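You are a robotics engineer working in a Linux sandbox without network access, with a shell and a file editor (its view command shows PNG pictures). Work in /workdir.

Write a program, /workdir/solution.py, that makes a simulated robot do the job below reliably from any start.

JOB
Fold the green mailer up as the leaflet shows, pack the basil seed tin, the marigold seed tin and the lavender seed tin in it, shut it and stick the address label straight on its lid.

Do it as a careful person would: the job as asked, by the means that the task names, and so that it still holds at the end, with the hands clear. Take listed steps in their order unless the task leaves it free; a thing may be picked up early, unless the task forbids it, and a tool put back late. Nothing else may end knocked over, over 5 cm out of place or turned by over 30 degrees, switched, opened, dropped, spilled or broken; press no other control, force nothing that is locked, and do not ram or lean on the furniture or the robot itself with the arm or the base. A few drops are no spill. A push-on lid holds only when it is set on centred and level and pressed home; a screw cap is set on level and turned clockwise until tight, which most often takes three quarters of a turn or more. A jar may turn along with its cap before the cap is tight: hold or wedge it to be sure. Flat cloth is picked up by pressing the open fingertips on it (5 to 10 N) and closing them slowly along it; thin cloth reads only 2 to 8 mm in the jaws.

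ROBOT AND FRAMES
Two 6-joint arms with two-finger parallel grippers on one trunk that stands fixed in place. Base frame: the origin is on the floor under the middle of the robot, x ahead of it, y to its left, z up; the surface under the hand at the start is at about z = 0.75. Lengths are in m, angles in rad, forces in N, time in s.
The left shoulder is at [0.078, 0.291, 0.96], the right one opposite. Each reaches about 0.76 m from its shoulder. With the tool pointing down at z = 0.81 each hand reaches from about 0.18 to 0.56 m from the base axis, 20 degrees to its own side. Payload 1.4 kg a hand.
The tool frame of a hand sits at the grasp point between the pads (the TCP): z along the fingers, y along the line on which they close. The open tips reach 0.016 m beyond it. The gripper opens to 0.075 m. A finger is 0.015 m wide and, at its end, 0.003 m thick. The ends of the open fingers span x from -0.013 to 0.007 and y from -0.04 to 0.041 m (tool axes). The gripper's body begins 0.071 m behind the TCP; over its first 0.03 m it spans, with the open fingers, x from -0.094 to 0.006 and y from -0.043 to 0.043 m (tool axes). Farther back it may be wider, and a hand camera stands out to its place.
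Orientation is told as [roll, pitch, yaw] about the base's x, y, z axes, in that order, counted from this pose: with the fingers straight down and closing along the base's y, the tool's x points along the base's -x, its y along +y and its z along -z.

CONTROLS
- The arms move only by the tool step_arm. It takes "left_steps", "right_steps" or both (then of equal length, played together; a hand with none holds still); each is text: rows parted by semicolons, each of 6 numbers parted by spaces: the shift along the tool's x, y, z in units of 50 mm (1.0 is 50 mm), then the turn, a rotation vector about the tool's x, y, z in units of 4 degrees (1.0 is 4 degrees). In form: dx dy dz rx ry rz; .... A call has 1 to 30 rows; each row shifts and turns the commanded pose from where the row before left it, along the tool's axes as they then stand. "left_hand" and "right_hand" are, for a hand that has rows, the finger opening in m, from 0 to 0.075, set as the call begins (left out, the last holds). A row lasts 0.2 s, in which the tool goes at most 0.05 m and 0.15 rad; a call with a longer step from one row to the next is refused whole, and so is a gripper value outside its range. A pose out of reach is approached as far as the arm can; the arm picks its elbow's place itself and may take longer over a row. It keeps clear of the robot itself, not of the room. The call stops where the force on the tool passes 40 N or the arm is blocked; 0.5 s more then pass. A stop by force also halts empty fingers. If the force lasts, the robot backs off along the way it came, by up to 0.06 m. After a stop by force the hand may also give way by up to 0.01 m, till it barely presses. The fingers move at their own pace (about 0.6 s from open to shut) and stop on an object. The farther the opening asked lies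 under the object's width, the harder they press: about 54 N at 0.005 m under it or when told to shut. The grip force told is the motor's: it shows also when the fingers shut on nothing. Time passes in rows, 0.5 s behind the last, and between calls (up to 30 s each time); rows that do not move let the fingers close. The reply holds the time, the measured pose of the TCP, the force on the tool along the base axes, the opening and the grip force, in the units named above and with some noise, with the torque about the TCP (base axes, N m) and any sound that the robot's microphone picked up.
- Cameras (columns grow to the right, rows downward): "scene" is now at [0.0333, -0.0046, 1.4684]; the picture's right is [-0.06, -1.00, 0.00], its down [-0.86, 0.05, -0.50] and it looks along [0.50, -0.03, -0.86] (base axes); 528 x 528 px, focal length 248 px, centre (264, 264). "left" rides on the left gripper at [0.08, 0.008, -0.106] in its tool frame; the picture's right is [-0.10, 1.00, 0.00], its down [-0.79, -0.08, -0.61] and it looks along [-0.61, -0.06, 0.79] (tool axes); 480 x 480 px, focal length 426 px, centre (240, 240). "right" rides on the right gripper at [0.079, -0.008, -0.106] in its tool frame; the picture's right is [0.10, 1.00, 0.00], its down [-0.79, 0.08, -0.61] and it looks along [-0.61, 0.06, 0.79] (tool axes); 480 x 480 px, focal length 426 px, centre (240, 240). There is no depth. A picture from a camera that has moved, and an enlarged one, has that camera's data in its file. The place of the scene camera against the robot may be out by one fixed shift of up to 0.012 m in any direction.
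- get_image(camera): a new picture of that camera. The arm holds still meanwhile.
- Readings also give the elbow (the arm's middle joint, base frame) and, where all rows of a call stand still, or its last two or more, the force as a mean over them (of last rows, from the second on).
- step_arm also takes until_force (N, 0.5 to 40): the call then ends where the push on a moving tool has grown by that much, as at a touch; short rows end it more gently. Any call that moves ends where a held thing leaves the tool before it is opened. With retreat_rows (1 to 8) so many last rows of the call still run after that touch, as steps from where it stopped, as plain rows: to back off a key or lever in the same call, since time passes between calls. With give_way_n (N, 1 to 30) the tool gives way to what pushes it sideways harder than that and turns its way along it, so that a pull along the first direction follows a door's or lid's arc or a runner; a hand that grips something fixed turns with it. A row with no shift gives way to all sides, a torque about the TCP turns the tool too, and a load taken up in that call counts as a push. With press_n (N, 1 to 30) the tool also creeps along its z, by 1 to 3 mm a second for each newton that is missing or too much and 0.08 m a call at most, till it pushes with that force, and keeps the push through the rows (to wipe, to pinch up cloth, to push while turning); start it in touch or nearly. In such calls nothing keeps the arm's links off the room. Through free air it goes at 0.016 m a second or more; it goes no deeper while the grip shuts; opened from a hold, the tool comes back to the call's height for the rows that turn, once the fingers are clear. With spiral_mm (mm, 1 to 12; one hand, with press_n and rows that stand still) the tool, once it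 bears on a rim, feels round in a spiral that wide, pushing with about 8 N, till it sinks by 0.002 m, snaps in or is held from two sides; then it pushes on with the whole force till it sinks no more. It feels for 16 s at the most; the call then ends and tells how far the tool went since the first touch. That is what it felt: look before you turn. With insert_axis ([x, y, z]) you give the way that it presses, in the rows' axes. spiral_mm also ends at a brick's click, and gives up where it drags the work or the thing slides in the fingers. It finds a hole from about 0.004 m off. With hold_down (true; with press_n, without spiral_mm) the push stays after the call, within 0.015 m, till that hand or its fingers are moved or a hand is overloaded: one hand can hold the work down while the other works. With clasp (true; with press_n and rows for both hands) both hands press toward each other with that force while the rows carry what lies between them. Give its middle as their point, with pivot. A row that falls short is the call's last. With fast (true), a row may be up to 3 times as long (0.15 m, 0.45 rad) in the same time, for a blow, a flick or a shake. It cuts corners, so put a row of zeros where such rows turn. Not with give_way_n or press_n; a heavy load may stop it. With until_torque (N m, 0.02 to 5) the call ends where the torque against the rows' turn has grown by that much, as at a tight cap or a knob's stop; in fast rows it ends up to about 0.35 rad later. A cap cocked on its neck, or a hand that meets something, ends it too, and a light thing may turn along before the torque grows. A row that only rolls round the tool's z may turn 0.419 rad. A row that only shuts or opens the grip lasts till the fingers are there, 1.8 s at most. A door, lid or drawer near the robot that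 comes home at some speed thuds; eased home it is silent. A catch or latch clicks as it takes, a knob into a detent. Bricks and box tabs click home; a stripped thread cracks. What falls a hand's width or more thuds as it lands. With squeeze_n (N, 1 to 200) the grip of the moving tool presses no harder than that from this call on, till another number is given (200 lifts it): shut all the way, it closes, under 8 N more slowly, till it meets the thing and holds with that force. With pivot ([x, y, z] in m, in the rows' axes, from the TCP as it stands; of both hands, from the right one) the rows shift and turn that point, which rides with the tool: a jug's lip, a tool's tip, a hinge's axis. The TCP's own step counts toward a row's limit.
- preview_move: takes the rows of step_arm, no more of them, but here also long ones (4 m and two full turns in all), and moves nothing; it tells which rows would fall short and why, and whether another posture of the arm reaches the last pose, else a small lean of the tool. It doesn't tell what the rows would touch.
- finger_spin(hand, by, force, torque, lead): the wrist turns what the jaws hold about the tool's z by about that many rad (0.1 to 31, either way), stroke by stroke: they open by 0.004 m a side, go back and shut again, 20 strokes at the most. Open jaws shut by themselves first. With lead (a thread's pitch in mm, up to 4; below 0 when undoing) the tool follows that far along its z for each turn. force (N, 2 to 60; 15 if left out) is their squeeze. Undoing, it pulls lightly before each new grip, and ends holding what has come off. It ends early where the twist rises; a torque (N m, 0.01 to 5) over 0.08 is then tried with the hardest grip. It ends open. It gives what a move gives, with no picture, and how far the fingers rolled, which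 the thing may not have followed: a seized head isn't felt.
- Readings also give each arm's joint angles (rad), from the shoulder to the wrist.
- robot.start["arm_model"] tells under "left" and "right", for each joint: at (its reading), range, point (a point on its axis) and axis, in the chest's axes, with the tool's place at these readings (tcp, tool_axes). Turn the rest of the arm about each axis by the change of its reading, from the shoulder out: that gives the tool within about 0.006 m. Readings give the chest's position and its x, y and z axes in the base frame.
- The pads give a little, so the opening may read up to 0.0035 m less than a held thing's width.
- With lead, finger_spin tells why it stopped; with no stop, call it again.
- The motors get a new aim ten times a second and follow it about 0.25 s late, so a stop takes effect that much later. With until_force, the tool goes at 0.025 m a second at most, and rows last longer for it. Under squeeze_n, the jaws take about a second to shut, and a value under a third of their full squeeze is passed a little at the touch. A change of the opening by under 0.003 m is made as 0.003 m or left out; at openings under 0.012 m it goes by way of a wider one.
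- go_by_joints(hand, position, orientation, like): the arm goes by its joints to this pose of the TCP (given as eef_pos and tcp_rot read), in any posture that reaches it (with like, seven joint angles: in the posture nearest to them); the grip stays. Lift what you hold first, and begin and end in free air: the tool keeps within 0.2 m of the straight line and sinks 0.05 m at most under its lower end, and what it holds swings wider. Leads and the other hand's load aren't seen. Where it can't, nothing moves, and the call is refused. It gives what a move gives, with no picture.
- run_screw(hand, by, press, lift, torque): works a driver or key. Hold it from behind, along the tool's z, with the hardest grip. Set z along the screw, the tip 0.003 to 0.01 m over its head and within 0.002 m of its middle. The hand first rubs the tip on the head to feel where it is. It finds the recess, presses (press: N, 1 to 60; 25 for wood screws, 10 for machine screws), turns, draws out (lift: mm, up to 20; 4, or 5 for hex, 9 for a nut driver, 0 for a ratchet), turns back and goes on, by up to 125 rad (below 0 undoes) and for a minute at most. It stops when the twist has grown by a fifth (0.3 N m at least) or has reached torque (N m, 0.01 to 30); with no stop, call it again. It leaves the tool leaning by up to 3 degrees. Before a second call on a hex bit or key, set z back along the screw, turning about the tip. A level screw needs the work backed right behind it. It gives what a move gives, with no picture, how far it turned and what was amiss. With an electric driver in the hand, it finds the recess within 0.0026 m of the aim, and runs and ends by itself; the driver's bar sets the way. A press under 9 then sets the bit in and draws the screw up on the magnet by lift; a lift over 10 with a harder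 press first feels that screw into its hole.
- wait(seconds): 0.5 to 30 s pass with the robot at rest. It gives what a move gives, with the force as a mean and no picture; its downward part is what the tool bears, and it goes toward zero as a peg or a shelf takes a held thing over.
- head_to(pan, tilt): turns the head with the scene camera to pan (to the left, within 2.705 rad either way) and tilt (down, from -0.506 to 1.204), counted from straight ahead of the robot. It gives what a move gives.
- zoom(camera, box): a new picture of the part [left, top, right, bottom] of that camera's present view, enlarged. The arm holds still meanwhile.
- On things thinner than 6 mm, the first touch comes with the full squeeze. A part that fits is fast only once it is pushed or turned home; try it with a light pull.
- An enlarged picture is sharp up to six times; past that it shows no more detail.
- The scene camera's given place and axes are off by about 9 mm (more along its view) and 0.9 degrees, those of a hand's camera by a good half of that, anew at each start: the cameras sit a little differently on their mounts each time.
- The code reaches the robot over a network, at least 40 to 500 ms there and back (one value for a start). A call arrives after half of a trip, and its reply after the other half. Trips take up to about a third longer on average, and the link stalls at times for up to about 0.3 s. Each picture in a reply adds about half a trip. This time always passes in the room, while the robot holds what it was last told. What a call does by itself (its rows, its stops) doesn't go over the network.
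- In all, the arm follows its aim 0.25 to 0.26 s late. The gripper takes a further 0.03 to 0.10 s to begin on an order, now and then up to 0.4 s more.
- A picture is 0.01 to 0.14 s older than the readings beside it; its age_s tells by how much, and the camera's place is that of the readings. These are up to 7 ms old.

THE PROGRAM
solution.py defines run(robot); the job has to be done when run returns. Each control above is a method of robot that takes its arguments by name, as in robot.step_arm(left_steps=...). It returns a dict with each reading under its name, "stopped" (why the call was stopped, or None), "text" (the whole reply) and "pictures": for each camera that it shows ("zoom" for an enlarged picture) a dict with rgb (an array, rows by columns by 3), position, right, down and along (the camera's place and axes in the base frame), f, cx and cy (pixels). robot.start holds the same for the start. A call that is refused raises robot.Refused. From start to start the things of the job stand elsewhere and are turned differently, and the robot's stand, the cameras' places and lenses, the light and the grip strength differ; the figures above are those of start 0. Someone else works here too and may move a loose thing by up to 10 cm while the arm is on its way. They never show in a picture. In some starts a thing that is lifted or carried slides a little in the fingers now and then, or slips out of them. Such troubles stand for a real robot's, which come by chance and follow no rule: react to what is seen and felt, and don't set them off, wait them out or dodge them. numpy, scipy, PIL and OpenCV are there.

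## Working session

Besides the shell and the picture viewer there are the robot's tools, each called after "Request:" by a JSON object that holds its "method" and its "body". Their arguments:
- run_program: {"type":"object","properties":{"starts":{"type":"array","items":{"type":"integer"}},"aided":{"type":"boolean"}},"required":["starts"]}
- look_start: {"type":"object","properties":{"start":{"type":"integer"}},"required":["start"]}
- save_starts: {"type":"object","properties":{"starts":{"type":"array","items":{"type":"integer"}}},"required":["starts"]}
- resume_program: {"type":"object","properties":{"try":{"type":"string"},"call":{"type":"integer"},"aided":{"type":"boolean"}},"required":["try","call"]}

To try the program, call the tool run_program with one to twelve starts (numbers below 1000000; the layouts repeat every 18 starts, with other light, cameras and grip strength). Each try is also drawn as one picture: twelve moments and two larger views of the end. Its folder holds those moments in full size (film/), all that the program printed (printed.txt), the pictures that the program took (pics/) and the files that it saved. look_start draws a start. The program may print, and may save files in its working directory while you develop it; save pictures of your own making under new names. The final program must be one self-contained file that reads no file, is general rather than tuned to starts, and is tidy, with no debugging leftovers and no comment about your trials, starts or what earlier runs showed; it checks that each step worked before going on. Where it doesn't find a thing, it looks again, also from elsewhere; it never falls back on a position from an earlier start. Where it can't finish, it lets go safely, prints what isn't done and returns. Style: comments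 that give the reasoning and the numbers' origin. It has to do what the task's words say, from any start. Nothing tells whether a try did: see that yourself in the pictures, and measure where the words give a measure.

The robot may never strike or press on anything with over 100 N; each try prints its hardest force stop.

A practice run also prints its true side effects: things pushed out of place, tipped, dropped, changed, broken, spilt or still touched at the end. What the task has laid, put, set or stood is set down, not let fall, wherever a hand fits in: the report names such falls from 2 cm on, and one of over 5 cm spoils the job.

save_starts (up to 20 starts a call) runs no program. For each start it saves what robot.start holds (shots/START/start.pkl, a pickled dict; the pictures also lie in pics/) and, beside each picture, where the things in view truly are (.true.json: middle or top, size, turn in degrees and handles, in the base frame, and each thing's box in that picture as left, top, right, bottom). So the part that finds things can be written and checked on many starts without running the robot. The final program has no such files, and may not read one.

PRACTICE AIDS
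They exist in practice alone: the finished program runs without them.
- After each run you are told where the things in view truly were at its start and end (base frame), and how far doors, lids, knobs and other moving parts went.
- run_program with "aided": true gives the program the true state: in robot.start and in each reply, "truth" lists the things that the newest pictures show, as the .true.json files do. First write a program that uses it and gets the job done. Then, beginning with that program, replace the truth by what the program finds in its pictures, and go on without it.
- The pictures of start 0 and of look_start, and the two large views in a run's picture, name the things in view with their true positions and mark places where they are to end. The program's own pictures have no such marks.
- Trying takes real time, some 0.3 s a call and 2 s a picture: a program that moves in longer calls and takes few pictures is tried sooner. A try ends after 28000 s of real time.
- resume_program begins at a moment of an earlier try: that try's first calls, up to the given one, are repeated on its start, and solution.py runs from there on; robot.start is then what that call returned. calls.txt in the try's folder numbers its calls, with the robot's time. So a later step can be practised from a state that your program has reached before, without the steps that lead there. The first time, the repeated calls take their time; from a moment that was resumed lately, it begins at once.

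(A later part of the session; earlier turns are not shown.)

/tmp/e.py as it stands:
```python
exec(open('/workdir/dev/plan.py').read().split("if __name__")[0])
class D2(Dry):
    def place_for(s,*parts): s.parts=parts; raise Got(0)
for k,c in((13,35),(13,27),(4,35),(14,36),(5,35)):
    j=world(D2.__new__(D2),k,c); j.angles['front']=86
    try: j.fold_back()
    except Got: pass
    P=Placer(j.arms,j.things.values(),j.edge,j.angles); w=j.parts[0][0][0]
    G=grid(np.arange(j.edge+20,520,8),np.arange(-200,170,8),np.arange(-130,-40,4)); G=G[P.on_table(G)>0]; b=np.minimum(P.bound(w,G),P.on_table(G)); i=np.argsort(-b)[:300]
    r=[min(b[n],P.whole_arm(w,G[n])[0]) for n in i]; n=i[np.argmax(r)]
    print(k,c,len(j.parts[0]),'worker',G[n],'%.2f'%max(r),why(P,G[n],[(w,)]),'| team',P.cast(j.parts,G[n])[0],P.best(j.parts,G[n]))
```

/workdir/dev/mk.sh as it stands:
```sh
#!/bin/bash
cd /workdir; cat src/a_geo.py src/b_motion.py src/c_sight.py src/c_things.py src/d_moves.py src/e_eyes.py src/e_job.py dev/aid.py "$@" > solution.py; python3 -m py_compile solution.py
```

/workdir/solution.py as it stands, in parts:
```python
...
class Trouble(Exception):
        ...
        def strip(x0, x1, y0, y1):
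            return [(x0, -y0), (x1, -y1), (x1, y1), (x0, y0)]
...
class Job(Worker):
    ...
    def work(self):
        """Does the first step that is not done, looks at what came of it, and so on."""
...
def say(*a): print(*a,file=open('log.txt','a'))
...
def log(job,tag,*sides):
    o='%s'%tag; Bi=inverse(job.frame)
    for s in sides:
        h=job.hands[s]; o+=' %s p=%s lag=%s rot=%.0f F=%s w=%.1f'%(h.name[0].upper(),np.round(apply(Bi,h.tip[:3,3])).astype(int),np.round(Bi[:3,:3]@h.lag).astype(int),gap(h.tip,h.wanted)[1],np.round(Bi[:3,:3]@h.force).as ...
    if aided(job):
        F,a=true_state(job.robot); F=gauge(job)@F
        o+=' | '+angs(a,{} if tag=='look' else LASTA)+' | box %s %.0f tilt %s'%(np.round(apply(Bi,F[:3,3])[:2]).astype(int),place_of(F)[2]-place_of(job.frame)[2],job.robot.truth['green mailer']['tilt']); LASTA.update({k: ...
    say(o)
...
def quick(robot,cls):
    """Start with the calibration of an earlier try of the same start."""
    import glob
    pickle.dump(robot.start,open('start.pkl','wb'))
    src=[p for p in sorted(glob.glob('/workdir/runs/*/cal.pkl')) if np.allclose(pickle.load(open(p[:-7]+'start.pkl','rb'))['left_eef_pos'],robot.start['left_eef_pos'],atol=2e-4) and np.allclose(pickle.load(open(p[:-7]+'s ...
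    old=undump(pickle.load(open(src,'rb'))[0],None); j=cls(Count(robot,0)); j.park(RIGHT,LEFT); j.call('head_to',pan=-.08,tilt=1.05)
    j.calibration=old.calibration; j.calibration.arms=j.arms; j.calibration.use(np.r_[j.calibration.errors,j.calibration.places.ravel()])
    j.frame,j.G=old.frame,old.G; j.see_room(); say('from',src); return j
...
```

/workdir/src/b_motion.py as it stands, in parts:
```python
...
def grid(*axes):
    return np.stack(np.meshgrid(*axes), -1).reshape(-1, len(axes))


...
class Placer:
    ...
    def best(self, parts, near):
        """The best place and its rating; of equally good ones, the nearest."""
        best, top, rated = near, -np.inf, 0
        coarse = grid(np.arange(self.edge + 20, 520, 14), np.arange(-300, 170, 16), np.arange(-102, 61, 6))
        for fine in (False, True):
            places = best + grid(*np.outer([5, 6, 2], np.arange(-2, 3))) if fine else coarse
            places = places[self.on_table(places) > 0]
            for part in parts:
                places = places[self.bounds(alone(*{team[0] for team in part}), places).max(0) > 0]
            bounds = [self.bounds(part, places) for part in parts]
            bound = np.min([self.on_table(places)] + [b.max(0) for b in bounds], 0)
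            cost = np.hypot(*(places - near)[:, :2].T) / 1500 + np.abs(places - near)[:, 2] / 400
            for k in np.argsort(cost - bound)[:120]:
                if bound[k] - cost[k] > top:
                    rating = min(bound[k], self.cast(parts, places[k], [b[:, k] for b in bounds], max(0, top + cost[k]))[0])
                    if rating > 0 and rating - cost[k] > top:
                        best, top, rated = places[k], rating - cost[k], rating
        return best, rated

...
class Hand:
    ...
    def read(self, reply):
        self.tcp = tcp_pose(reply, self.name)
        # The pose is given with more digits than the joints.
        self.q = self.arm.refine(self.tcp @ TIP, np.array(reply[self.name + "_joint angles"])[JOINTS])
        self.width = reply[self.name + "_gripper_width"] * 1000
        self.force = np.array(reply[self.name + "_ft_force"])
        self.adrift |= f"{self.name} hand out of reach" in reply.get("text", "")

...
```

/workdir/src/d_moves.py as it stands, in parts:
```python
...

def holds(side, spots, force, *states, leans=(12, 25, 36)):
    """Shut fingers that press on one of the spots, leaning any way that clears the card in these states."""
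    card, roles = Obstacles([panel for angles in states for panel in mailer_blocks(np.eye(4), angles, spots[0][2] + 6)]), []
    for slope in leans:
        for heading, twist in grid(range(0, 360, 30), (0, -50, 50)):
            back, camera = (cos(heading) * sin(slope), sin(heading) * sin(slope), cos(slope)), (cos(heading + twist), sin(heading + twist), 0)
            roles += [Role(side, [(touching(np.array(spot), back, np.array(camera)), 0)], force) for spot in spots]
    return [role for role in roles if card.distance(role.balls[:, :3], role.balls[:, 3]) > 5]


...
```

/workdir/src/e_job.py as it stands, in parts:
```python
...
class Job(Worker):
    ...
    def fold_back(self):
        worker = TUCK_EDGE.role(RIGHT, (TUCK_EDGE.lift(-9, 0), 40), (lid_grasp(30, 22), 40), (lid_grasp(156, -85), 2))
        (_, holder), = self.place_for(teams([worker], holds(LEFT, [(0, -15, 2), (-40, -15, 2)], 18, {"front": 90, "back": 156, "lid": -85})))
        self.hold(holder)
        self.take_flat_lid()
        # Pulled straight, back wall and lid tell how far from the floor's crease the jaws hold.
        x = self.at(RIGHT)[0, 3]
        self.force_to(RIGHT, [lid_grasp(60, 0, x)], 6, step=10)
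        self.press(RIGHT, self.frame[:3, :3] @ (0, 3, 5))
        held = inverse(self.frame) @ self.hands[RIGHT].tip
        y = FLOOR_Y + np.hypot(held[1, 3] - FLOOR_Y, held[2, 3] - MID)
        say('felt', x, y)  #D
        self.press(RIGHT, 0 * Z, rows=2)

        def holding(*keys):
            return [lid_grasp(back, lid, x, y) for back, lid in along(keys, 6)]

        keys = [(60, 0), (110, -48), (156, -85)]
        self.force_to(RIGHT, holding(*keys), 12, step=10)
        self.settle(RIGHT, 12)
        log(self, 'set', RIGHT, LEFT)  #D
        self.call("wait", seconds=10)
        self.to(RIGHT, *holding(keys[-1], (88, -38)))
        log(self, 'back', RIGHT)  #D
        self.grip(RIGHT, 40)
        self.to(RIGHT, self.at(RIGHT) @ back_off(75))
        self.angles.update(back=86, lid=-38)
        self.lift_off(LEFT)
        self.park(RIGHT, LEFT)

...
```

```bash
cd /workdir; python3 - <<'E'
s=open('src/d_moves.py').read()
s=s.replace("grid(range(0, 360, 30), (0, -50, 50)):","grid(range(0, 360, 30), (0, -45, 45, -90, 90) if slope < 30 else (0, -45, 45)):")
s=s.replace("leans=(12, 25, 36)","leans=(14, 25, 36)").replace("role.balls[:, 3]) > 5]","role.balls[:, 3]) > 3]")
open('src/d_moves.py','w').write(s)
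s=open('src/e_job.py').read()
s=s.replace('''[(0, -15, 2), (-40, -15, 2)], 18, {"front": 90,''','''[(x, -17, 2) for x in (0, -40, 40)], 18, {"front": 88,''')
open('src/e_job.py','w').write(s)
s=open('src/b_motion.py').read()
s=s.replace("np.arange(-102, 61, 6)","np.arange(-108, 61, 6)")
open('src/b_motion.py','w').write(s)
E
export OMP_NUM_THREADS=1 OPENBLAS_NUM_THREADS=1; python3 /tmp/e.py; time python3 dev/plan.py '[0,1]' 4 9 13 14 17
```

```text
13 35 17 worker [417. -56. -94.] 1.00 card-leaflet 1.63, 0r2 hand-feeder 2.08, 0r2 fore-feeder 2.14, 0r3 stretch 2.22 | team 0.725507358230334 (array([423., -60., -94.]), np.float64(0.9974372137628364))
13 27 17 worker [401. -40. -78.] 1.00 card-tray 2.01, 0r3 stretch 2.13, card-leaflet 2.28, 0r2 q4=0.9 2.32 | team 0.5339030049983966 (array([404., -44., -72.]), np.float64(0.9311627742494188))
4 35 17 worker [369. -80. -70.] 1.00 0r2 q4=1.2 1.08, 0r3 q4=1.1 1.19, 0r2 hand-feeder 1.38, card-plate 2.02 | team 0.25654162169528477 (array([395., -72., -74.]), np.float64(0.8506214333746633))
14 36 17 worker [401.   0. -82.] 1.00 card-tray 2.06, 0r3 stretch 2.18, 0r4 q4=0.8 2.24, 0r2 stretch 2.32 | team 0.09306237554098687 (array([400., -40., -72.]), np.float64(0.8904169392045443))
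5 35 17 worker [451. -80. -82.] 1.00 0r2 q4=1.1 1.31, 0r3 q4=1.1 1.41, 0r2 hand-feeder 1.64, 0r2 fore-feeder 1.70 | team 0.6918678825337985 (array([450., -82., -90.]), np.float64(0.9992395951364635))
   fron    back    
 4 1.00*   0.91*   
 9 1.00*   0.66*   
13 0.85*   0.81*   
14 1.00*   0.86*   
17 0.89    1.00*   
real	1m38.064s
user	1m36.022s
sys	0m1.875s
```

```bash
cd /workdir; cat > dev/z2.py <<'E'
MAX_TRIES=2
def run(robot):
    j=quick(robot,Exp)
    try: j.work()
    except Trouble as e: print('GAVE UP',e); say('GAVE UP',e)
E
cat > dev/rep.sh <<'E'
#!/bin/bash
# short report of a run: rep.sh 078
cd /workdir; for d in runs/$1_*; do echo "## $d"; grep -h '^=====\|^look\|TROUBLE\|SAYS\|GAVE' $d/log.txt | python3 -c "
import sys,re
last={};o=''
for l in sys.stdin:
    l=l.rstrip()
    if l.startswith('====='):
        t=''.join(w[:3] for w in l[6:].split() if w not in('fold','the','in','up','over','on'))
        if t!=last.get('t'): o+='\n'+t+':'
        else: o+=' *'
        last['t']=t
    elif l.startswith('look'):
        a=dict(re.findall(r'(\w+)=(-?\d+)',l)); b=re.search(r'box \[ *(-?\d+) +(-?\d+)\] (-?\d+)',l)
        o+=' '+' '.join(k+'='+v for k,v in a.items() if abs(int(v)-int(last.get(k,0)))>2); last.update({k:v for k,v in a.items() if abs(int(v)-int(last.get(k,0)))>2})
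        if b and (max(abs(int(b[1])),abs(int(b[2])))>4 or abs(int(b[3]))>2): o+=' [%s %s %s]'%b.groups()
    else: o+=' <'+re.sub(r' R p=.*','',l).strip().replace('approached as far as the arm can','')[:150]+'>'
print(re.sub(' +',' ',o).strip().replace('\n',' | '))
"; tail -n 3 $d/printed.txt 2>/dev/null | grep -i 'error\|Traceback'; done
E
chmod +x dev/rep.sh; dev/mk.sh dev/z2.py; python3 -m pyflakes solution.py 2>/dev/null | head; grep -n "floor_hold\|far_hold\|FRONT_EDGE\b\|HOLD_FOR" src/*.py
```

```text
(no output)
```

Request:
{"method": "run_program", "body": {"starts": [27,35,36,40], "aided": true}}

```text
start 27: the program crashed; ended at 777 s after 393 calls; force stops 1, the hardest at 40 N; side effects: sp mailer is still touched; picture: runs/078_start27/film.png
truly, at the start (base frame, m): green mailer middle [0.296, -0.103, 0.751], turned -72.0 degrees; basil seed tin middle [0.317, 0.255, 0.782], turned -85.0 degrees; green mailer inside top [0.3, -0.102, 0.752], turned -72.0 degrees; marigold seed tin middle [0.323, 0.179, 0.782], turned -85.0 degrees; lavender seed tin middle [0.393, 0.261, 0.782], turned -85.0 degrees; address label middle [0.373, -0.427, 0.825], turned -90.0 degrees; green mailer right outer wall middle [0.331, -0.209, 0.751], turned to -0.0 degrees (shut 90.0, open 0.0); green mailer front wall middle [0.222, -0.128, 0.751], turned to 0.0 degrees (shut 90.0, open 0.0); green mailer right front ear middle [0.256, -0.229, 0.751], turned to -0.0 degrees (shut 90.0, open 0.0); green mailer right wall top middle [0.339, -0.234, 0.751], turned to 0.0 degrees (shut 90.0, open 0.0); green mailer back wall middle [0.37, -0.078, 0.751], turned to -0.0 degrees (shut 90.0, open 0.0); green mailer right back ear middle [0.402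, -0.18, 0.751], turned to 0.0 degrees (shut 90.0, open 0.0); green mailer right inner wall middle [0.348, -0.26, 0.751], turned to 0.0 degrees (shut 90.0, open 0.0); tomato seed tin middle [0.399, 0.186, 0.782], turned -85.0 degrees; seed tin tray middle [0.358, 0.22, 0.765], turned -85.0 degrees; green mailer left outer wall middle [0.261, 0.002, 0.751], turned to -0.0 degrees (shut 90.0, open 0.0)
truly, at the end (base frame, m): green mailer middle [0.361, -0.005, 0.751], turned -162.0 degrees; basil seed tin middle [0.317, 0.255, 0.782], turned -85.0 degrees; green mailer inside top [0.362, -0.009, 0.752], turned -162.0 degrees; marigold seed tin middle [0.323, 0.179, 0.782], turned -85.0 degrees; lavender seed tin middle [0.393, 0.261, 0.782], turned -85.0 degrees; address label middle [0.373, -0.427, 0.825], turned -90.0 degrees; green mailer front wall middle [0.344, 0.048, 0.775], turned to 83.4 degrees (shut 90.0, open 0.0); green mailer left front ear middle [0.444, 0.084, 0.774], turned to -9.8 degrees (shut 90.0, open 0.0); green mailer left outer wall middle [0.466, 0.029, 0.751], turned to 0.7 degrees (shut 90.0, open 0.0); green mailer left wall top middle [0.492, 0.037, 0.752], turned to -0.0 degrees (shut 90.0, open 0.0); green mailer back wall middle [0.385, -0.08, 0.751], turned to -0.0 degrees (shut 90.0, open 0.0); green mailer left back ear middle [0.486, -0.046, 0.751], turned to 0.8 degrees (shut 90.0, open 0.0); green mailer left inner wall middle [0.518, 0.045, 0.752], turned to -0.0 degrees (shut 90.0, open 0.0); green mailer right front ear middle [0.241, 0.019, 0.774], turned to -9.8 degrees (shut 90.0, open 0.0); green mailer right outer wall middle [0.255, -0.039, 0.751], turned to 0.0 degrees (shut 90.0, open 0.0); tomato seed tin middle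 [0.399, 0.186, 0.782], turned -85.0 degrees
truly, parts that move: green mailer right outer wall turns from 90 (shut) to 0 (open) degrees: -0 at the start, -0.2 to 0.1 on the way, 0 at the end; green mailer front wall turns from 90 (shut) to 0 (open) degrees: 0 at the start, 0 to 147.2 on the way, 83.4 at the end; green mailer right front ear turns from 90 (shut) to 0 (open) degrees: -0 at the start, -23 to -0 on the way, -9.8 at the end; green mailer right wall top turns from 90 (shut) to 0 (open) degrees: 0 at the start, 0 to 0.4 on the way, 0.4 at the end; green mailer back wall turns from 90 (shut) to 0 (open) degrees: -0 at the start, -0.1 to 0.9 on the way, -0 at the end; green mailer right back ear turns from 90 (shut) to 0 (open) degrees: 0 at the start, 0 to 0.1 on the way, 0.1 at the end; green mailer right inner wall turns from 90 (shut) to 0 (open) degrees: 0 at the start, 0 to 0 on the way, -0 at the end; green mailer left outer wall turns from 90 (shut) to 0 (open) degrees: -0 at the start, -0 to 0.8 on the way, 0.7 at the end
While trying to fold up the front wall: a move was stopped: stopped in row 1 (left hand): the force on the tool passed its limit at 40 N (the readings are from after the stop); the commanded pose is now the measured one
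Traceback (most recent call last):
  File "solution.py", line 2206, in run
    try: j.work()
         ~~~~~~^^
  File "solution.py", line 2090, in work
    step(*arguments)
    ~~~~^^^^^^^^^^^^
  File "solution.py", line 1713, in fold_back
    self.take_flat_lid()
    ~~~~~~~~~~~~~~~~~~^^
  File "solution.py", line 1688, in take_flat_lid
    edge, height = TUCK_EDGE, rim(self.angles)[2]
                              ~~~^^^^^^^^^^^^^
  File "solution.py", line 1681, in rim
    return apply(panel_poses(angles)["tuck"], edge.point)
                                              ^^^^
NameError: cannot access free variable 'edge' where it is not associated with a value in enclosing scope. Did you mean: 'Edge'?

start 35: the program crashed; ended at 203 s after 107 calls; force stops 0; side effects: sp mailer is still touched; picture: runs/078_start35/film.png
truly, at the start (base frame, m): green mailer middle [0.482, -0.14, 0.751], turned -115.0 degrees; basil seed tin middle [0.507, 0.204, 0.782], turned -86.0 degrees; green mailer inside top [0.486, -0.142, 0.752], turned -115.0 degrees; marigold seed tin middle [0.512, 0.128, 0.782], turned -86.0 degrees; lavender seed tin middle [0.583, 0.21, 0.782], turned -86.0 degrees; address label middle [0.574, -0.47, 0.825], turned -90.0 degrees; green mailer right front ear middle [0.367, -0.204, 0.751], turned to -0.0 degrees (shut 90.0, open 0.0); green mailer front wall middle [0.412, -0.107, 0.751], turned to 0.0 degrees (shut 90.0, open 0.0); green mailer right outer wall middle [0.435, -0.241, 0.751], turned to -0.0 degrees (shut 90.0, open 0.0); green mailer right wall top middle [0.423, -0.265, 0.751], turned to 0.0 degrees (shut 90.0, open 0.0); green mailer right inner wall middle [0.412, -0.29, 0.751], turned to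 0.0 degrees (shut 90.0, open 0.0); green mailer left front ear middle [0.459, -0.011, 0.751], turned to -0.0 degrees (shut 90.0, open 0.0); green mailer right back ear middle [0.506, -0.27, 0.751], turned to 0.0 degrees (shut 90.0, open 0.0); green mailer back wall middle [0.553, -0.174, 0.751], turned to -0.0 degrees (shut 90.0, open 0.0); green mailer left outer wall middle [0.53, -0.04, 0.751], turned to -0.0 degrees (shut 90.0, open 0.0); green mailer left wall top middle [0.542, -0.015, 0.751], turned to 0.0 degrees (shut 90.0, open 0.0)
truly, at the end (base frame, m): green mailer middle [0.473, -0.139, 0.751], turned 168.0 degrees; basil seed tin middle [0.507, 0.204, 0.782], turned -86.0 degrees; address label middle [0.574, -0.47, 0.825], turned -90.0 degrees; green mailer front wall middle [0.484, -0.085, 0.776], turned to 86.9 degrees (shut 90.0, open 0.0); green mailer right outer wall middle [0.364, -0.115, 0.751], turned to 0.1 degrees (shut 90.0, open 0.0); green mailer right front ear middle [0.381, -0.06, 0.774], turned to -6.9 degrees (shut 90.0, open 0.0); green mailer right wall top middle [0.338, -0.109, 0.751], turned to -0.0 degrees (shut 90.0, open 0.0); green mailer back wall middle [0.456, -0.215, 0.751], turned to -0.0 degrees (shut 90.0, open 0.0); green mailer right back ear middle [0.352, -0.191, 0.751], turned to 0.1 degrees (shut 90.0, open 0.0); green mailer right inner wall middle [0.311, -0.104, 0.751], turned to -0.0 degrees (shut 90.0, open 0.0); green mailer left outer wall middle [0.581, -0.162, 0.751], turned to 0.1 degrees (shut 90.0, open 0.0); green mailer left back ear middle [0.561, -0.236, 0.751], turned to 0.1 degrees (shut 90.0, open 0.0); green mailer lid middle [0.44, -0.291, 0.751], turned to 0.3 degrees (shut 90.0,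 open 0.0); green mailer left wall top middle [0.608, -0.168, 0.751], turned to -0.0 degrees (shut 90.0, open 0.0); green mailer right lid wing middle [0.346, -0.273, 0.751], turned to 0.2 degrees (shut 90.0, open 0.0); green mailer left inner wall middle [0.634, -0.174, 0.751], turned to -0.0 degrees (shut 90.0, open 0.0)
truly, parts that move: green mailer right front ear turns from 90 (shut) to 0 (open) degrees: -0 at the start, -18.9 to -0 on the way, -6.9 at the end; green mailer front wall turns from 90 (shut) to 0 (open) degrees: 0 at the start, 0 to 145.8 on the way, 86.9 at the end; green mailer right outer wall turns from 90 (shut) to 0 (open) degrees: -0 at the start, -0 to 0.1 on the way, 0.1 at the end; green mailer right wall top turns from 90 (shut) to 0 (open) degrees: 0 at the start, 0 to 0 on the way, -0 at the end; green mailer right inner wall turns from 90 (shut) to 0 (open) degrees: 0 at the start, 0 to 0 on the way, -0 at the end; green mailer left front ear turns from 90 (shut) to 0 (open) degrees: -0 at the start, -18.9 to -0 on the way, -6.9 at the end; green mailer right back ear turns from 90 (shut) to 0 (open) degrees: 0 at the start, 0 to 0.1 on the way, 0.1 at the end; green mailer back wall turns from 90 (shut) to 0 (open) degrees: -0 at the start, -0 to 1.2 on the way, -0 at the end
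Traceback (most recent call last):
  File "solution.py", line 2206, in run
    try: j.work()
         ~~~~~~^^
  File "solution.py", line 2090, in work
    step(*arguments)
    ~~~~^^^^^^^^^^^^
  File "solution.py", line 1713, in fold_back
    self.take_flat_lid()
    ~~~~~~~~~~~~~~~~~~^^
  File "solution.py", line 1688, in take_flat_lid
    edge, height = TUCK_EDGE, rim(self.angles)[2]
                              ~~~^^^^^^^^^^^^^
  File "solution.py", line 1681, in rim
    return apply(panel_poses(angles)["tuck"], edge.point)
                                              ^^^^
NameError: cannot access free variable 'edge' where it is not associated with a value in enclosing scope. Did you mean: 'Edge'?

start 36: the program crashed; ended at 203 s after 110 calls; force stops 0; side effects: sp mailer is still touched; sp mailer front is still touched; picture: runs/078_start36/film.png
truly, at the start (base frame, m): green mailer middle [0.395, -0.069, 0.751], turned -108.0 degrees; basil seed tin middle [0.405, 0.325, 0.782], turned -89.0 degrees; green mailer inside top [0.399, -0.07, 0.752], turned -108.0 degrees; marigold seed tin middle [0.407, 0.249, 0.782], turned -89.0 degrees; lavender seed tin middle [0.481, 0.327, 0.782], turned -89.0 degrees; address label middle [0.474, -0.37, 0.825], turned -90.0 degrees; label feeder middle [0.51, -0.37, 0.787], turned -90.0 degrees; green mailer right inner wall middle [0.344, -0.226, 0.751], turned to 0.0 degrees (shut 90.0, open 0.0); green mailer right wall top middle [0.352, -0.2, 0.751], turned to 0.0 degrees (shut 90.0, open 0.0); green mailer right outer wall middle [0.361, -0.174, 0.751], turned to -0.0 degrees (shut 90.0, open 0.0); seed tin tray middle [0.444, 0.288, 0.765], turned -89.0 degrees; green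 mailer right back ear middle [0.435, -0.194, 0.751], turned to 0.0 degrees (shut 90.0, open 0.0); green mailer right front ear middle [0.289, -0.146, 0.751], turned to -0.0 degrees (shut 90.0, open 0.0); tomato seed tin middle [0.483, 0.251, 0.782], turned -89.0 degrees; green mailer right lid wing middle [0.515, -0.209, 0.751], turned to 0.0 degrees (shut 90.0, open 0.0); grey mouse middle [0.4, -0.8, 0.769], turned 145.0 degrees
truly, at the end (base frame, m): green mailer middle [0.446, 0.062, 0.751], turned -176.0 degrees; basil seed tin middle [0.405, 0.325, 0.782], turned -89.0 degrees; green mailer inside top [0.446, 0.058, 0.752], turned -176.0 degrees; marigold seed tin middle [0.407, 0.249, 0.782], turned -89.0 degrees; address label middle [0.474, -0.37, 0.825], turned -90.0 degrees; green mailer front wall middle [0.442, 0.117, 0.776], turned to 87.1 degrees (shut 90.0, open 0.0); green mailer right outer wall middle [0.335, 0.054, 0.751], turned to 0.1 degrees (shut 90.0, open 0.0); green mailer right front ear middle [0.336, 0.114, 0.774], turned to -12.3 degrees (shut 90.0, open 0.0); green mailer right wall top middle [0.308, 0.052, 0.751], turned to -0.0 degrees (shut 90.0, open 0.0); green mailer back wall middle [0.452, -0.016, 0.751], turned to -0.0 degrees (shut 90.0, open 0.0); green mailer right back ear middle [0.345, -0.022, 0.751], turned to 0.2 degrees (shut 90.0, open 0.0); green mailer right inner wall middle [0.281, 0.051, 0.751], turned to -0.0 degrees (shut 90.0, open 0.0); green mailer left outer wall middle [0.557, 0.07, 0.751], turned to 0.2 degrees (shut 90.0, open 0.0); green mailer left back ear middle [0.558, -0.007, 0.751], turned to 0.3 degrees (shut 90.0, open 0.0); green mailer lid middle [0.457, -0.093, 0.751], turned to 0.0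 degrees (shut 90.0, open 0.0); green mailer left wall top middle [0.584, 0.072, 0.751], turned to 0.0 degrees (shut 90.0, open 0.0)
truly, parts that move: green mailer right inner wall turns from 90 (shut) to 0 (open) degrees: 0 at the start, 0 to 0 on the way, -0 at the end; green mailer right wall top turns from 90 (shut) to 0 (open) degrees: 0 at the start, 0 to 0 on the way, -0 at the end; green mailer right outer wall turns from 90 (shut) to 0 (open) degrees: -0 at the start, -0 to 0.1 on the way, 0.1 at the end; green mailer right back ear turns from 90 (shut) to 0 (open) degrees: 0 at the start, 0 to 0.2 on the way, 0.2 at the end; green mailer right front ear turns from 90 (shut) to 0 (open) degrees: -0 at the start, -27.7 to -0 on the way, -12.3 at the end; green mailer right lid wing turns from 90 (shut) to 0 (open) degrees: 0 at the start, 0 to 0 on the way, 0 at the end; calculator zero key slides from 0 (shut) to 2 (open) mm: -0 at the start, -0 to -0 on the way, -0 at the end; green mailer left outer wall turns from 90 (shut) to 0 (open) degrees: -0 at the start, -0 to 0.3 on the way, 0.2 at the end
Traceback (most recent call last):
  File "solution.py", line 2206, in run
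    try: j.work()
         ~~~~~~^^
  File "solution.py", line 2090, in work
    step(*arguments)
    ~~~~^^^^^^^^^^^^
  File "solution.py", line 1713, in fold_back
    self.take_flat_lid()
    ~~~~~~~~~~~~~~~~~~^^
  File "solution.py", line 1688, in take_flat_lid
    edge, height = TUCK_EDGE, rim(self.angles)[2]
                              ~~~^^^^^^^^^^^^^
  File "solution.py", line 1681, in rim
    return apply(panel_poses(angles)["tuck"], edge.point)
                                              ^^^^
NameError: cannot access free variable 'edge' where it is not associated with a value in enclosing scope. Did you mean: 'Edge'?

start 40: the program crashed; ended at 374 s after 195 calls; force stops 0; side effects: sp mailer is still touched; picture: runs/078_start40/film.png
truly, at the start (base frame, m): green mailer middle [0.336, -0.229, 0.751], turned -111.0 degrees; basil seed tin middle [0.356, 0.179, 0.782], turned -90.0 degrees; green mailer inside top [0.339, -0.23, 0.752], turned -111.0 degrees; marigold seed tin middle [0.356, 0.103, 0.782], turned -90.0 degrees; lavender seed tin middle [0.432, 0.18, 0.782], turned -90.0 degrees; address label middle [0.424, -0.52, 0.825], turned -90.0 degrees; green mailer right outer wall middle [0.296, -0.332, 0.751], turned to -0.0 degrees (shut 90.0, open 0.0); green mailer right wall top middle [0.286, -0.358, 0.751], turned to 0.0 degrees (shut 90.0, open 0.0); green mailer right back ear middle [0.369, -0.356, 0.751], turned to 0.0 degrees (shut 90.0, open 0.0); green mailer right front ear middle [0.226, -0.3, 0.751], turned to -0.0 degrees (shut 90.0, open 0.0); green mailer right inner wall middle [0.276, -0.383, 0.751], turned to 0.0 degrees (shut 90.0, open 0.0); green mailer back wall middle [0.409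, -0.257, 0.751], turned to -0.0 degrees (shut 90.0, open 0.0); green mailer front wall middle [0.263, -0.201, 0.751], turned to 0.0 degrees (shut 90.0, open 0.0); green mailer right lid wing middle [0.448, -0.375, 0.751], turned to 0.0 degrees (shut 90.0, open 0.0); green mailer lid middle [0.481, -0.285, 0.751], turned to -0.0 degrees (shut 90.0, open 0.0); green mailer left outer wall middle [0.376, -0.125, 0.751], turned to -0.0 degrees (shut 90.0, open 0.0)
truly, at the end (base frame, m): green mailer middle [0.423, -0.087, 0.751], turned 180.0 degrees; basil seed tin middle [0.356, 0.179, 0.782], turned -90.0 degrees; marigold seed tin middle [0.356, 0.103, 0.782], turned -90.0 degrees; lavender seed tin middle [0.432, 0.18, 0.782], turned -90.0 degrees; address label middle [0.424, -0.52, 0.825], turned -90.0 degrees; green mailer front wall middle [0.423, -0.031, 0.776], turned to 85.0 degrees (shut 90.0, open 0.0); green mailer right front ear middle [0.317, -0.028, 0.774], turned to -8.1 degrees (shut 90.0, open 0.0); green mailer right outer wall middle [0.312, -0.087, 0.751], turned to 0.0 degrees (shut 90.0, open 0.0); green mailer right wall top middle [0.285, -0.087, 0.751], turned to -0.0 degrees (shut 90.0, open 0.0); green mailer back wall middle [0.423, -0.166, 0.751], turned to -0.0 degrees (shut 90.0, open 0.0); green mailer right back ear middle [0.316, -0.164, 0.751], turned to 0.3 degrees (shut 90.0, open 0.0); green mailer right inner wall middle [0.258, -0.087, 0.751], turned to -0.0 degrees (shut 90.0, open 0.0); green mailer left front ear middle [0.53, -0.028, 0.774], turned to -8.1 degrees (shut 90.0, open 0.0); green mailer left outer wall middle [0.534, -0.087, 0.751], turned to 0.3 degrees (shut 90.0, open 0.0); green mailer left back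 ear middle [0.53, -0.164, 0.751], turned to 0.3 degrees (shut 90.0, open 0.0); green mailer lid middle [0.423, -0.243, 0.751], turned to 0.3 degrees (shut 90.0, open 0.0)
truly, parts that move: green mailer right outer wall turns from 90 (shut) to 0 (open) degrees: -0 at the start, -0 to 0.8 on the way, 0 at the end; green mailer right wall top turns from 90 (shut) to 0 (open) degrees: 0 at the start, 0 to 0 on the way, -0 at the end; green mailer right back ear turns from 90 (shut) to 0 (open) degrees: 0 at the start, 0 to 0.3 on the way, 0.3 at the end; green mailer right front ear turns from 90 (shut) to 0 (open) degrees: -0 at the start, -20 to 0.7 on the way, -8.1 at the end; green mailer right inner wall turns from 90 (shut) to 0 (open) degrees: 0 at the start, 0 to 0 on the way, -0 at the end; green mailer back wall turns from 90 (shut) to 0 (open) degrees: -0 at the start, -0 to 0.9 on the way, -0 at the end; green mailer front wall turns from 90 (shut) to 0 (open) degrees: 0 at the start, 0 to 146.1 on the way, 85 at the end; green mailer right lid wing turns from 90 (shut) to 0 (open) degrees: 0 at the start, 0 to 0.2 on the way, 0.2 at the end
Traceback (most recent call last):
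  File "solution.py", line 2206, in run
    try: j.work()
         ~~~~~~^^
  File "solution.py", line 2090, in work
    step(*arguments)
    ~~~~^^^^^^^^^^^^
  File "solution.py", line 1713, in fold_back
    self.take_flat_lid()
    ~~~~~~~~~~~~~~~~~~^^
  File "solution.py", line 1688, in take_flat_lid
    edge, height = TUCK_EDGE, rim(self.angles)[2]
                              ~~~^^^^^^^^^^^^^
  File "solution.py", line 1681, in rim
    return apply(panel_poses(angles)["tuck"], edge.point)
                                              ^^^^
NameError: cannot access free variable 'edge' where it is not associated with a value in enclosing scope. Did you mean: 'Edge'?
```

```bash
cd /workdir; grep -v '^\[\|   \[m\|SAVED\|glance' runs/078_start27/log.txt | sed 's/array//g; s/np.float64//g; s/ tilt 0//' | cut -c1-190 | head -70; echo; for s in 40 36 35; do grep '^place\|^slid\|^pry rest\|holder\|SAYS' runs/078_start$s/log.txt | cut -c1-170; echo; done
```

```text
from /workdir/runs/075_start27/cal.pkl
look |  | box [0 0] -0
===== fold up the front wall
place [ 294. -101.   19.] 0.00 [ 340. -102.   40.] 1.00
     5 3 (([-8., -5.]), ([-5.3, -4.4]), (12.0)) (([-2., -1.]), ([0.5, 1.2]), (7.0))
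     11 3 (([-8., -3.]), ([-4. , -3.8]), (9.0)) (([ 1., -2.]), ([0.5, 1.6]), (5.0))
slid R p=[104  -1  -1] lag=[0 0 4] rot=1 F=[-1  6 10] w=0.0 L p=[-52 144   0] lag=[0 1 3] rot=1 F=[ 4 -1  7] w=0.0 |  | box [-27 -16] -15
look |  | box [-27 -16] -15
===== fold up the front wall
place [310. -92.  25.] 0.00 [340. -92.  40.] 1.00
     5 3 (([-13.,   5.]), ([ 1.3, -0.9]), (0.0)) (([ 1., -4.]), ([-0. ,  2.7]), (7.0))
     11 3 (([11.,  7.]), ([-0.9, -2.2]), (5.0)) (([-0.,  0.]), ([0.6, 0.8]), (8.0))
slid R p=[103 -13   1] lag=[ 1 13  2] rot=3 F=[0 2 5] w=0.0 L p=[-52 145   0] lag=[0 0 3] rot=0 F=[4 0 8] w=0.0 |  | box [-27 -16] -13
look |  | box [-26 -14] -12
===== fold up the front wall
place [313. -82.  28.] 0.00 [340. -92.  40.] 1.00
     5 0 (([5., 1.]), ([-5. , -3.5]), (10.0)) (([-1.,  2.]), ([1.4, 0. ]), (8.0))
     11 2 (([0., 0.]), ([-4.6, -4.1]), (9.0)) (([-0., -1.]), ([-0.1,  2.6]), (7.0))
slid R p=[104  -1  -1] lag=[0 0 4] rot=1 F=[0 6 9] w=0.0 L p=[-53 145   0] lag=[ 0 -1  3] rot=1 F=[ 3 -1  7] w=0.0 |  | box [-24  -9] -12
look |  | box [-24  -9] -12
===== fold up the front wall
place [318. -79.  28.] 0.09 [340. -92.  40.] 1.00
     5 1 (([2., 2.]), ([4.1, 0.8]), (6.0)) (([ 0., -1.]), ([-0.9,  1.9]), (9.0))
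     11 3 (([-5., -2.]), ([ 1.1, -1.2]), (10.0)) (([0., 0.]), ([-0.9,  0.8]), (6.0))
slid R p=[105   5   0] lag=[-1 -5  3] rot=1 F=[-3  1 10] w=0.0 L p=[-52 144   0] lag=[0 0 3] rot=1 F=[1 2 6] w=0.0 |  | box [-16  -4] -6
look |  | box [-16  -4] -6
===== fold up the front wall
place [327. -82.  34.] 0.30
    right [  70. -103.    0.] [0.53 0.   1.  ] 20 holder [ 0.12 -0.21 -0.97] [ 0.28  0.94 -0.17]
squeezed -1.3 R p=[ 66 -76   0] lag=[1 0 4] rot=0 F=[ 0  0 19] w=56.3 |  | box [0 0] 0
pried R p=[ 67 -52   1] lag=[  0 -18  19] rot=4 F=[ 0  0 12] w=0.0 | front=3 | box [-1  1] 0
   SAYS 243 stopped in row 1 (left hand): the force on the tool passed its limit at 40 N (the readings are from after the stop); the commanded pose is now the measured one
TROUBLE a move was stopped: stopped in row 1 (left hand): the force on the tool passed its limit at 40 N (the readings are from after the stop); the commanded pose is now the measured one R 
look | front=2 | box [-3  3] 1
look | front=2 | box [0 0] 0
===== fold up the front wall
place [328. -78.  35.] 0.37 [340. -92.  40.] 1.00
     5 3 (([1., 1.]), ([2.1, 1.4]), (8.0)) (([ 3., -3.]), ([ 0.4, -1.5]), (5.0))
     11 0 (([-2., -2.]), ([-3.8, -2. ]), (10.0)) (([-2.,  1.]), ([-0.2, -3.6]), (8.0))
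slid R p=[104   2  -1] lag=[ 0 -2  4] rot=1 F=[ 0  5 10] w=0.0 L p=[-53 145   0] lag=[-2 -1  3] rot=1 F=[1 4 8] w=0.0 |  | box [-2  4] -4
look | front=2 | box [-2  4] -4
===== fold up the front wall
place [342. -88.  36.] 0.92
    right [  70. -103.    0.] [-0.09  0.    1.  ] 20 holder [ 0.21 -0.37 -0.91] [-0.87 -0.5   0.  ]
squeezed -4.6 R p=[ 71 -79  -3] lag=[2 4 4] rot=1 F=[ 0  1 20] w=54.6 |  | box [0 0] 0
pried R p=[ 71 -73  11] lag=[2 2 8] rot=2 F=[ 1 -3 16] w=45.8 | front=31 | box [-1  1] 0
pry rest R p=[ 72 -71  41] lag=[1 0 2] rot=1 F=[ 0  0 -1] w=73.7 | front=10 | box [-1  1] 0
touch z=1.2 R p=[ 75 -96   6] lag=[ 1  3 -1] rot=0 F=[ 0 -3 10] w=39.7 |  | box [-1  1] 0
under R p=[ 76 -89   6] lag=[0 8 3] rot=2 F=[ 1 -5 13] w=39.9 |  | box [-1  1] 0
set R p=[77  0 29] lag=[-1 -2 -1] rot=1 F=[ 0 -1  5] w=39.7 L p=[-59  24  -5] lag=[ 4 -1  7] rot=0 F=[ 1  0 23] w=0.0 | front=147 Rfe=-21 Lfe=-21 | box [-1  1] 1
look | front=88 Rfe=-10 Lfe=-10 | box [-1  1] 1
===== fold up the back wall
place [342. -87.  37.] 0.00 [363.  -2. -72.] 0.82
pinched R p=[-35 -56  25] lag=[0 1 1] rot=0 F=[0 1 1] w=1.5 |  | box [ 0 -2] 0
slid R p=[-34 -54  25] lag=[-1  0  1] rot=0 F=[ 1 -1  3] w=1.5 |  | box [ 6 -2] 1 tilt 1
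look | front=88 Rfe=-10 Lfe=-10 | box [ 5 -2] 1
===== fold up the back wall
place [358.  -2. -71.] 0.60

place [ 336. -225.  -21.] 0.00 [ 354. -224.   30.] 1.00
slid R p=[ 49 150  -1] lag=[ 0 -1  3] rot=0 F=[ 2 -3  8] w=0.0 L p=[-107   -5   -1] lag=[2 1 4] rot=1 F=[-3  2  7] w=0.0 |  | box [-3 -9] -13 tilt 0
place [ 345. -226.   17.] 0.09 [ 354. -224.   30.] 1.00
slid R p=[ 48 151   0] lag=[ 0 -1  3] rot=1 F=[ 2 -4  6] w=0.0 L p=[-110   -5   -1] lag=[0 0 4] rot=0 F=[-3  3  8] w=0.0 |  | box [3 0] -2 tilt 0
place [ 355. -227.   28.] 0.88
    right [  70. -103.    0.] [-0.09  0.    1.  ] 20 holder [ 0.24 -0.   -0.97] [-0. -1. -0.]
pry rest R p=[ 76 -74  44] lag=[-3  3  0] rot=1 F=[ 1  1 -2] w=73.5 | front=6 | box [0 1] 0 tilt 0
pry rest R p=[ 71 -76  42] lag=[2 4 2] rot=1 F=[1 0 0] w=73.8 | front=12 | box [0 1] 0 tilt 0
place [ 358. -227.   29.] 0.00 [429. -82. -90.] 1.00
slid R p=[-33 -54  27] lag=[-2 -1 -1] rot=0 F=[2 1 2] w=1.5 |  | box [6 0] 0 tilt 0
place [422. -82. -90.] 0.98

place [403. -69. -18.] 0.97
    right [  40. -103.    0.] [0.09 0.   1.  ] 20 holder [ 0.42 -0.   -0.91] [-0. -1. -0.]
pry rest R p=[ 35 -76  42] lag=[1 5 2] rot=1 F=[ 1  0 -1] w=74.2 |  | box [0 0] 0 tilt 0
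pry rest R p=[ 35 -74  41] lag=[2 3 2] rot=1 F=[ 0  1 -1] w=74.2 | front=18 | box [0 0] 0 tilt 0
   SAYS 46 right hand out of reach, approached as far as the arm can: row 7 (row 7: the arm would meet the other arm; short by 0.007 m and 0.087 rad)
place [403. -70. -18.] 0.00 [454.  62. -86.] 1.00
slid R p=[ 35 -54  25] lag=[0 0 1] rot=0 F=[-1 -1  3] w=1.6 |  | box [0 0] 0 tilt 0
place [454.  62. -86.] 1.00

place [ 481. -144.  -26.] 0.85
    right [  40. -103.    0.] [0.29 0.   1.  ] 30 holder [ 0.29  0.51 -0.81] [ 0.42 -0.83 -0.37]
pry rest R p=[ 33 -75  41] lag=[3 5 4] rot=1 F=[-1  2  0] w=73.8 |  | box [0 1] 0 tilt 0
pry rest R p=[ 37 -75  39] lag=[0 4 5] rot=1 F=[ 1 -1  0] w=73.5 | front=13 | box [0 1] 0 tilt 0
place [ 482. -145.  -26.] 0.00 [ 475. -146. -102.] 1.00
slid R p=[-34 -55  26] lag=[-1  0  0] rot=0 F=[3 1 2] w=1.5 |  | box [ 4 -2] -1 tilt 0
place [ 472. -143. -103.] 1.00
```

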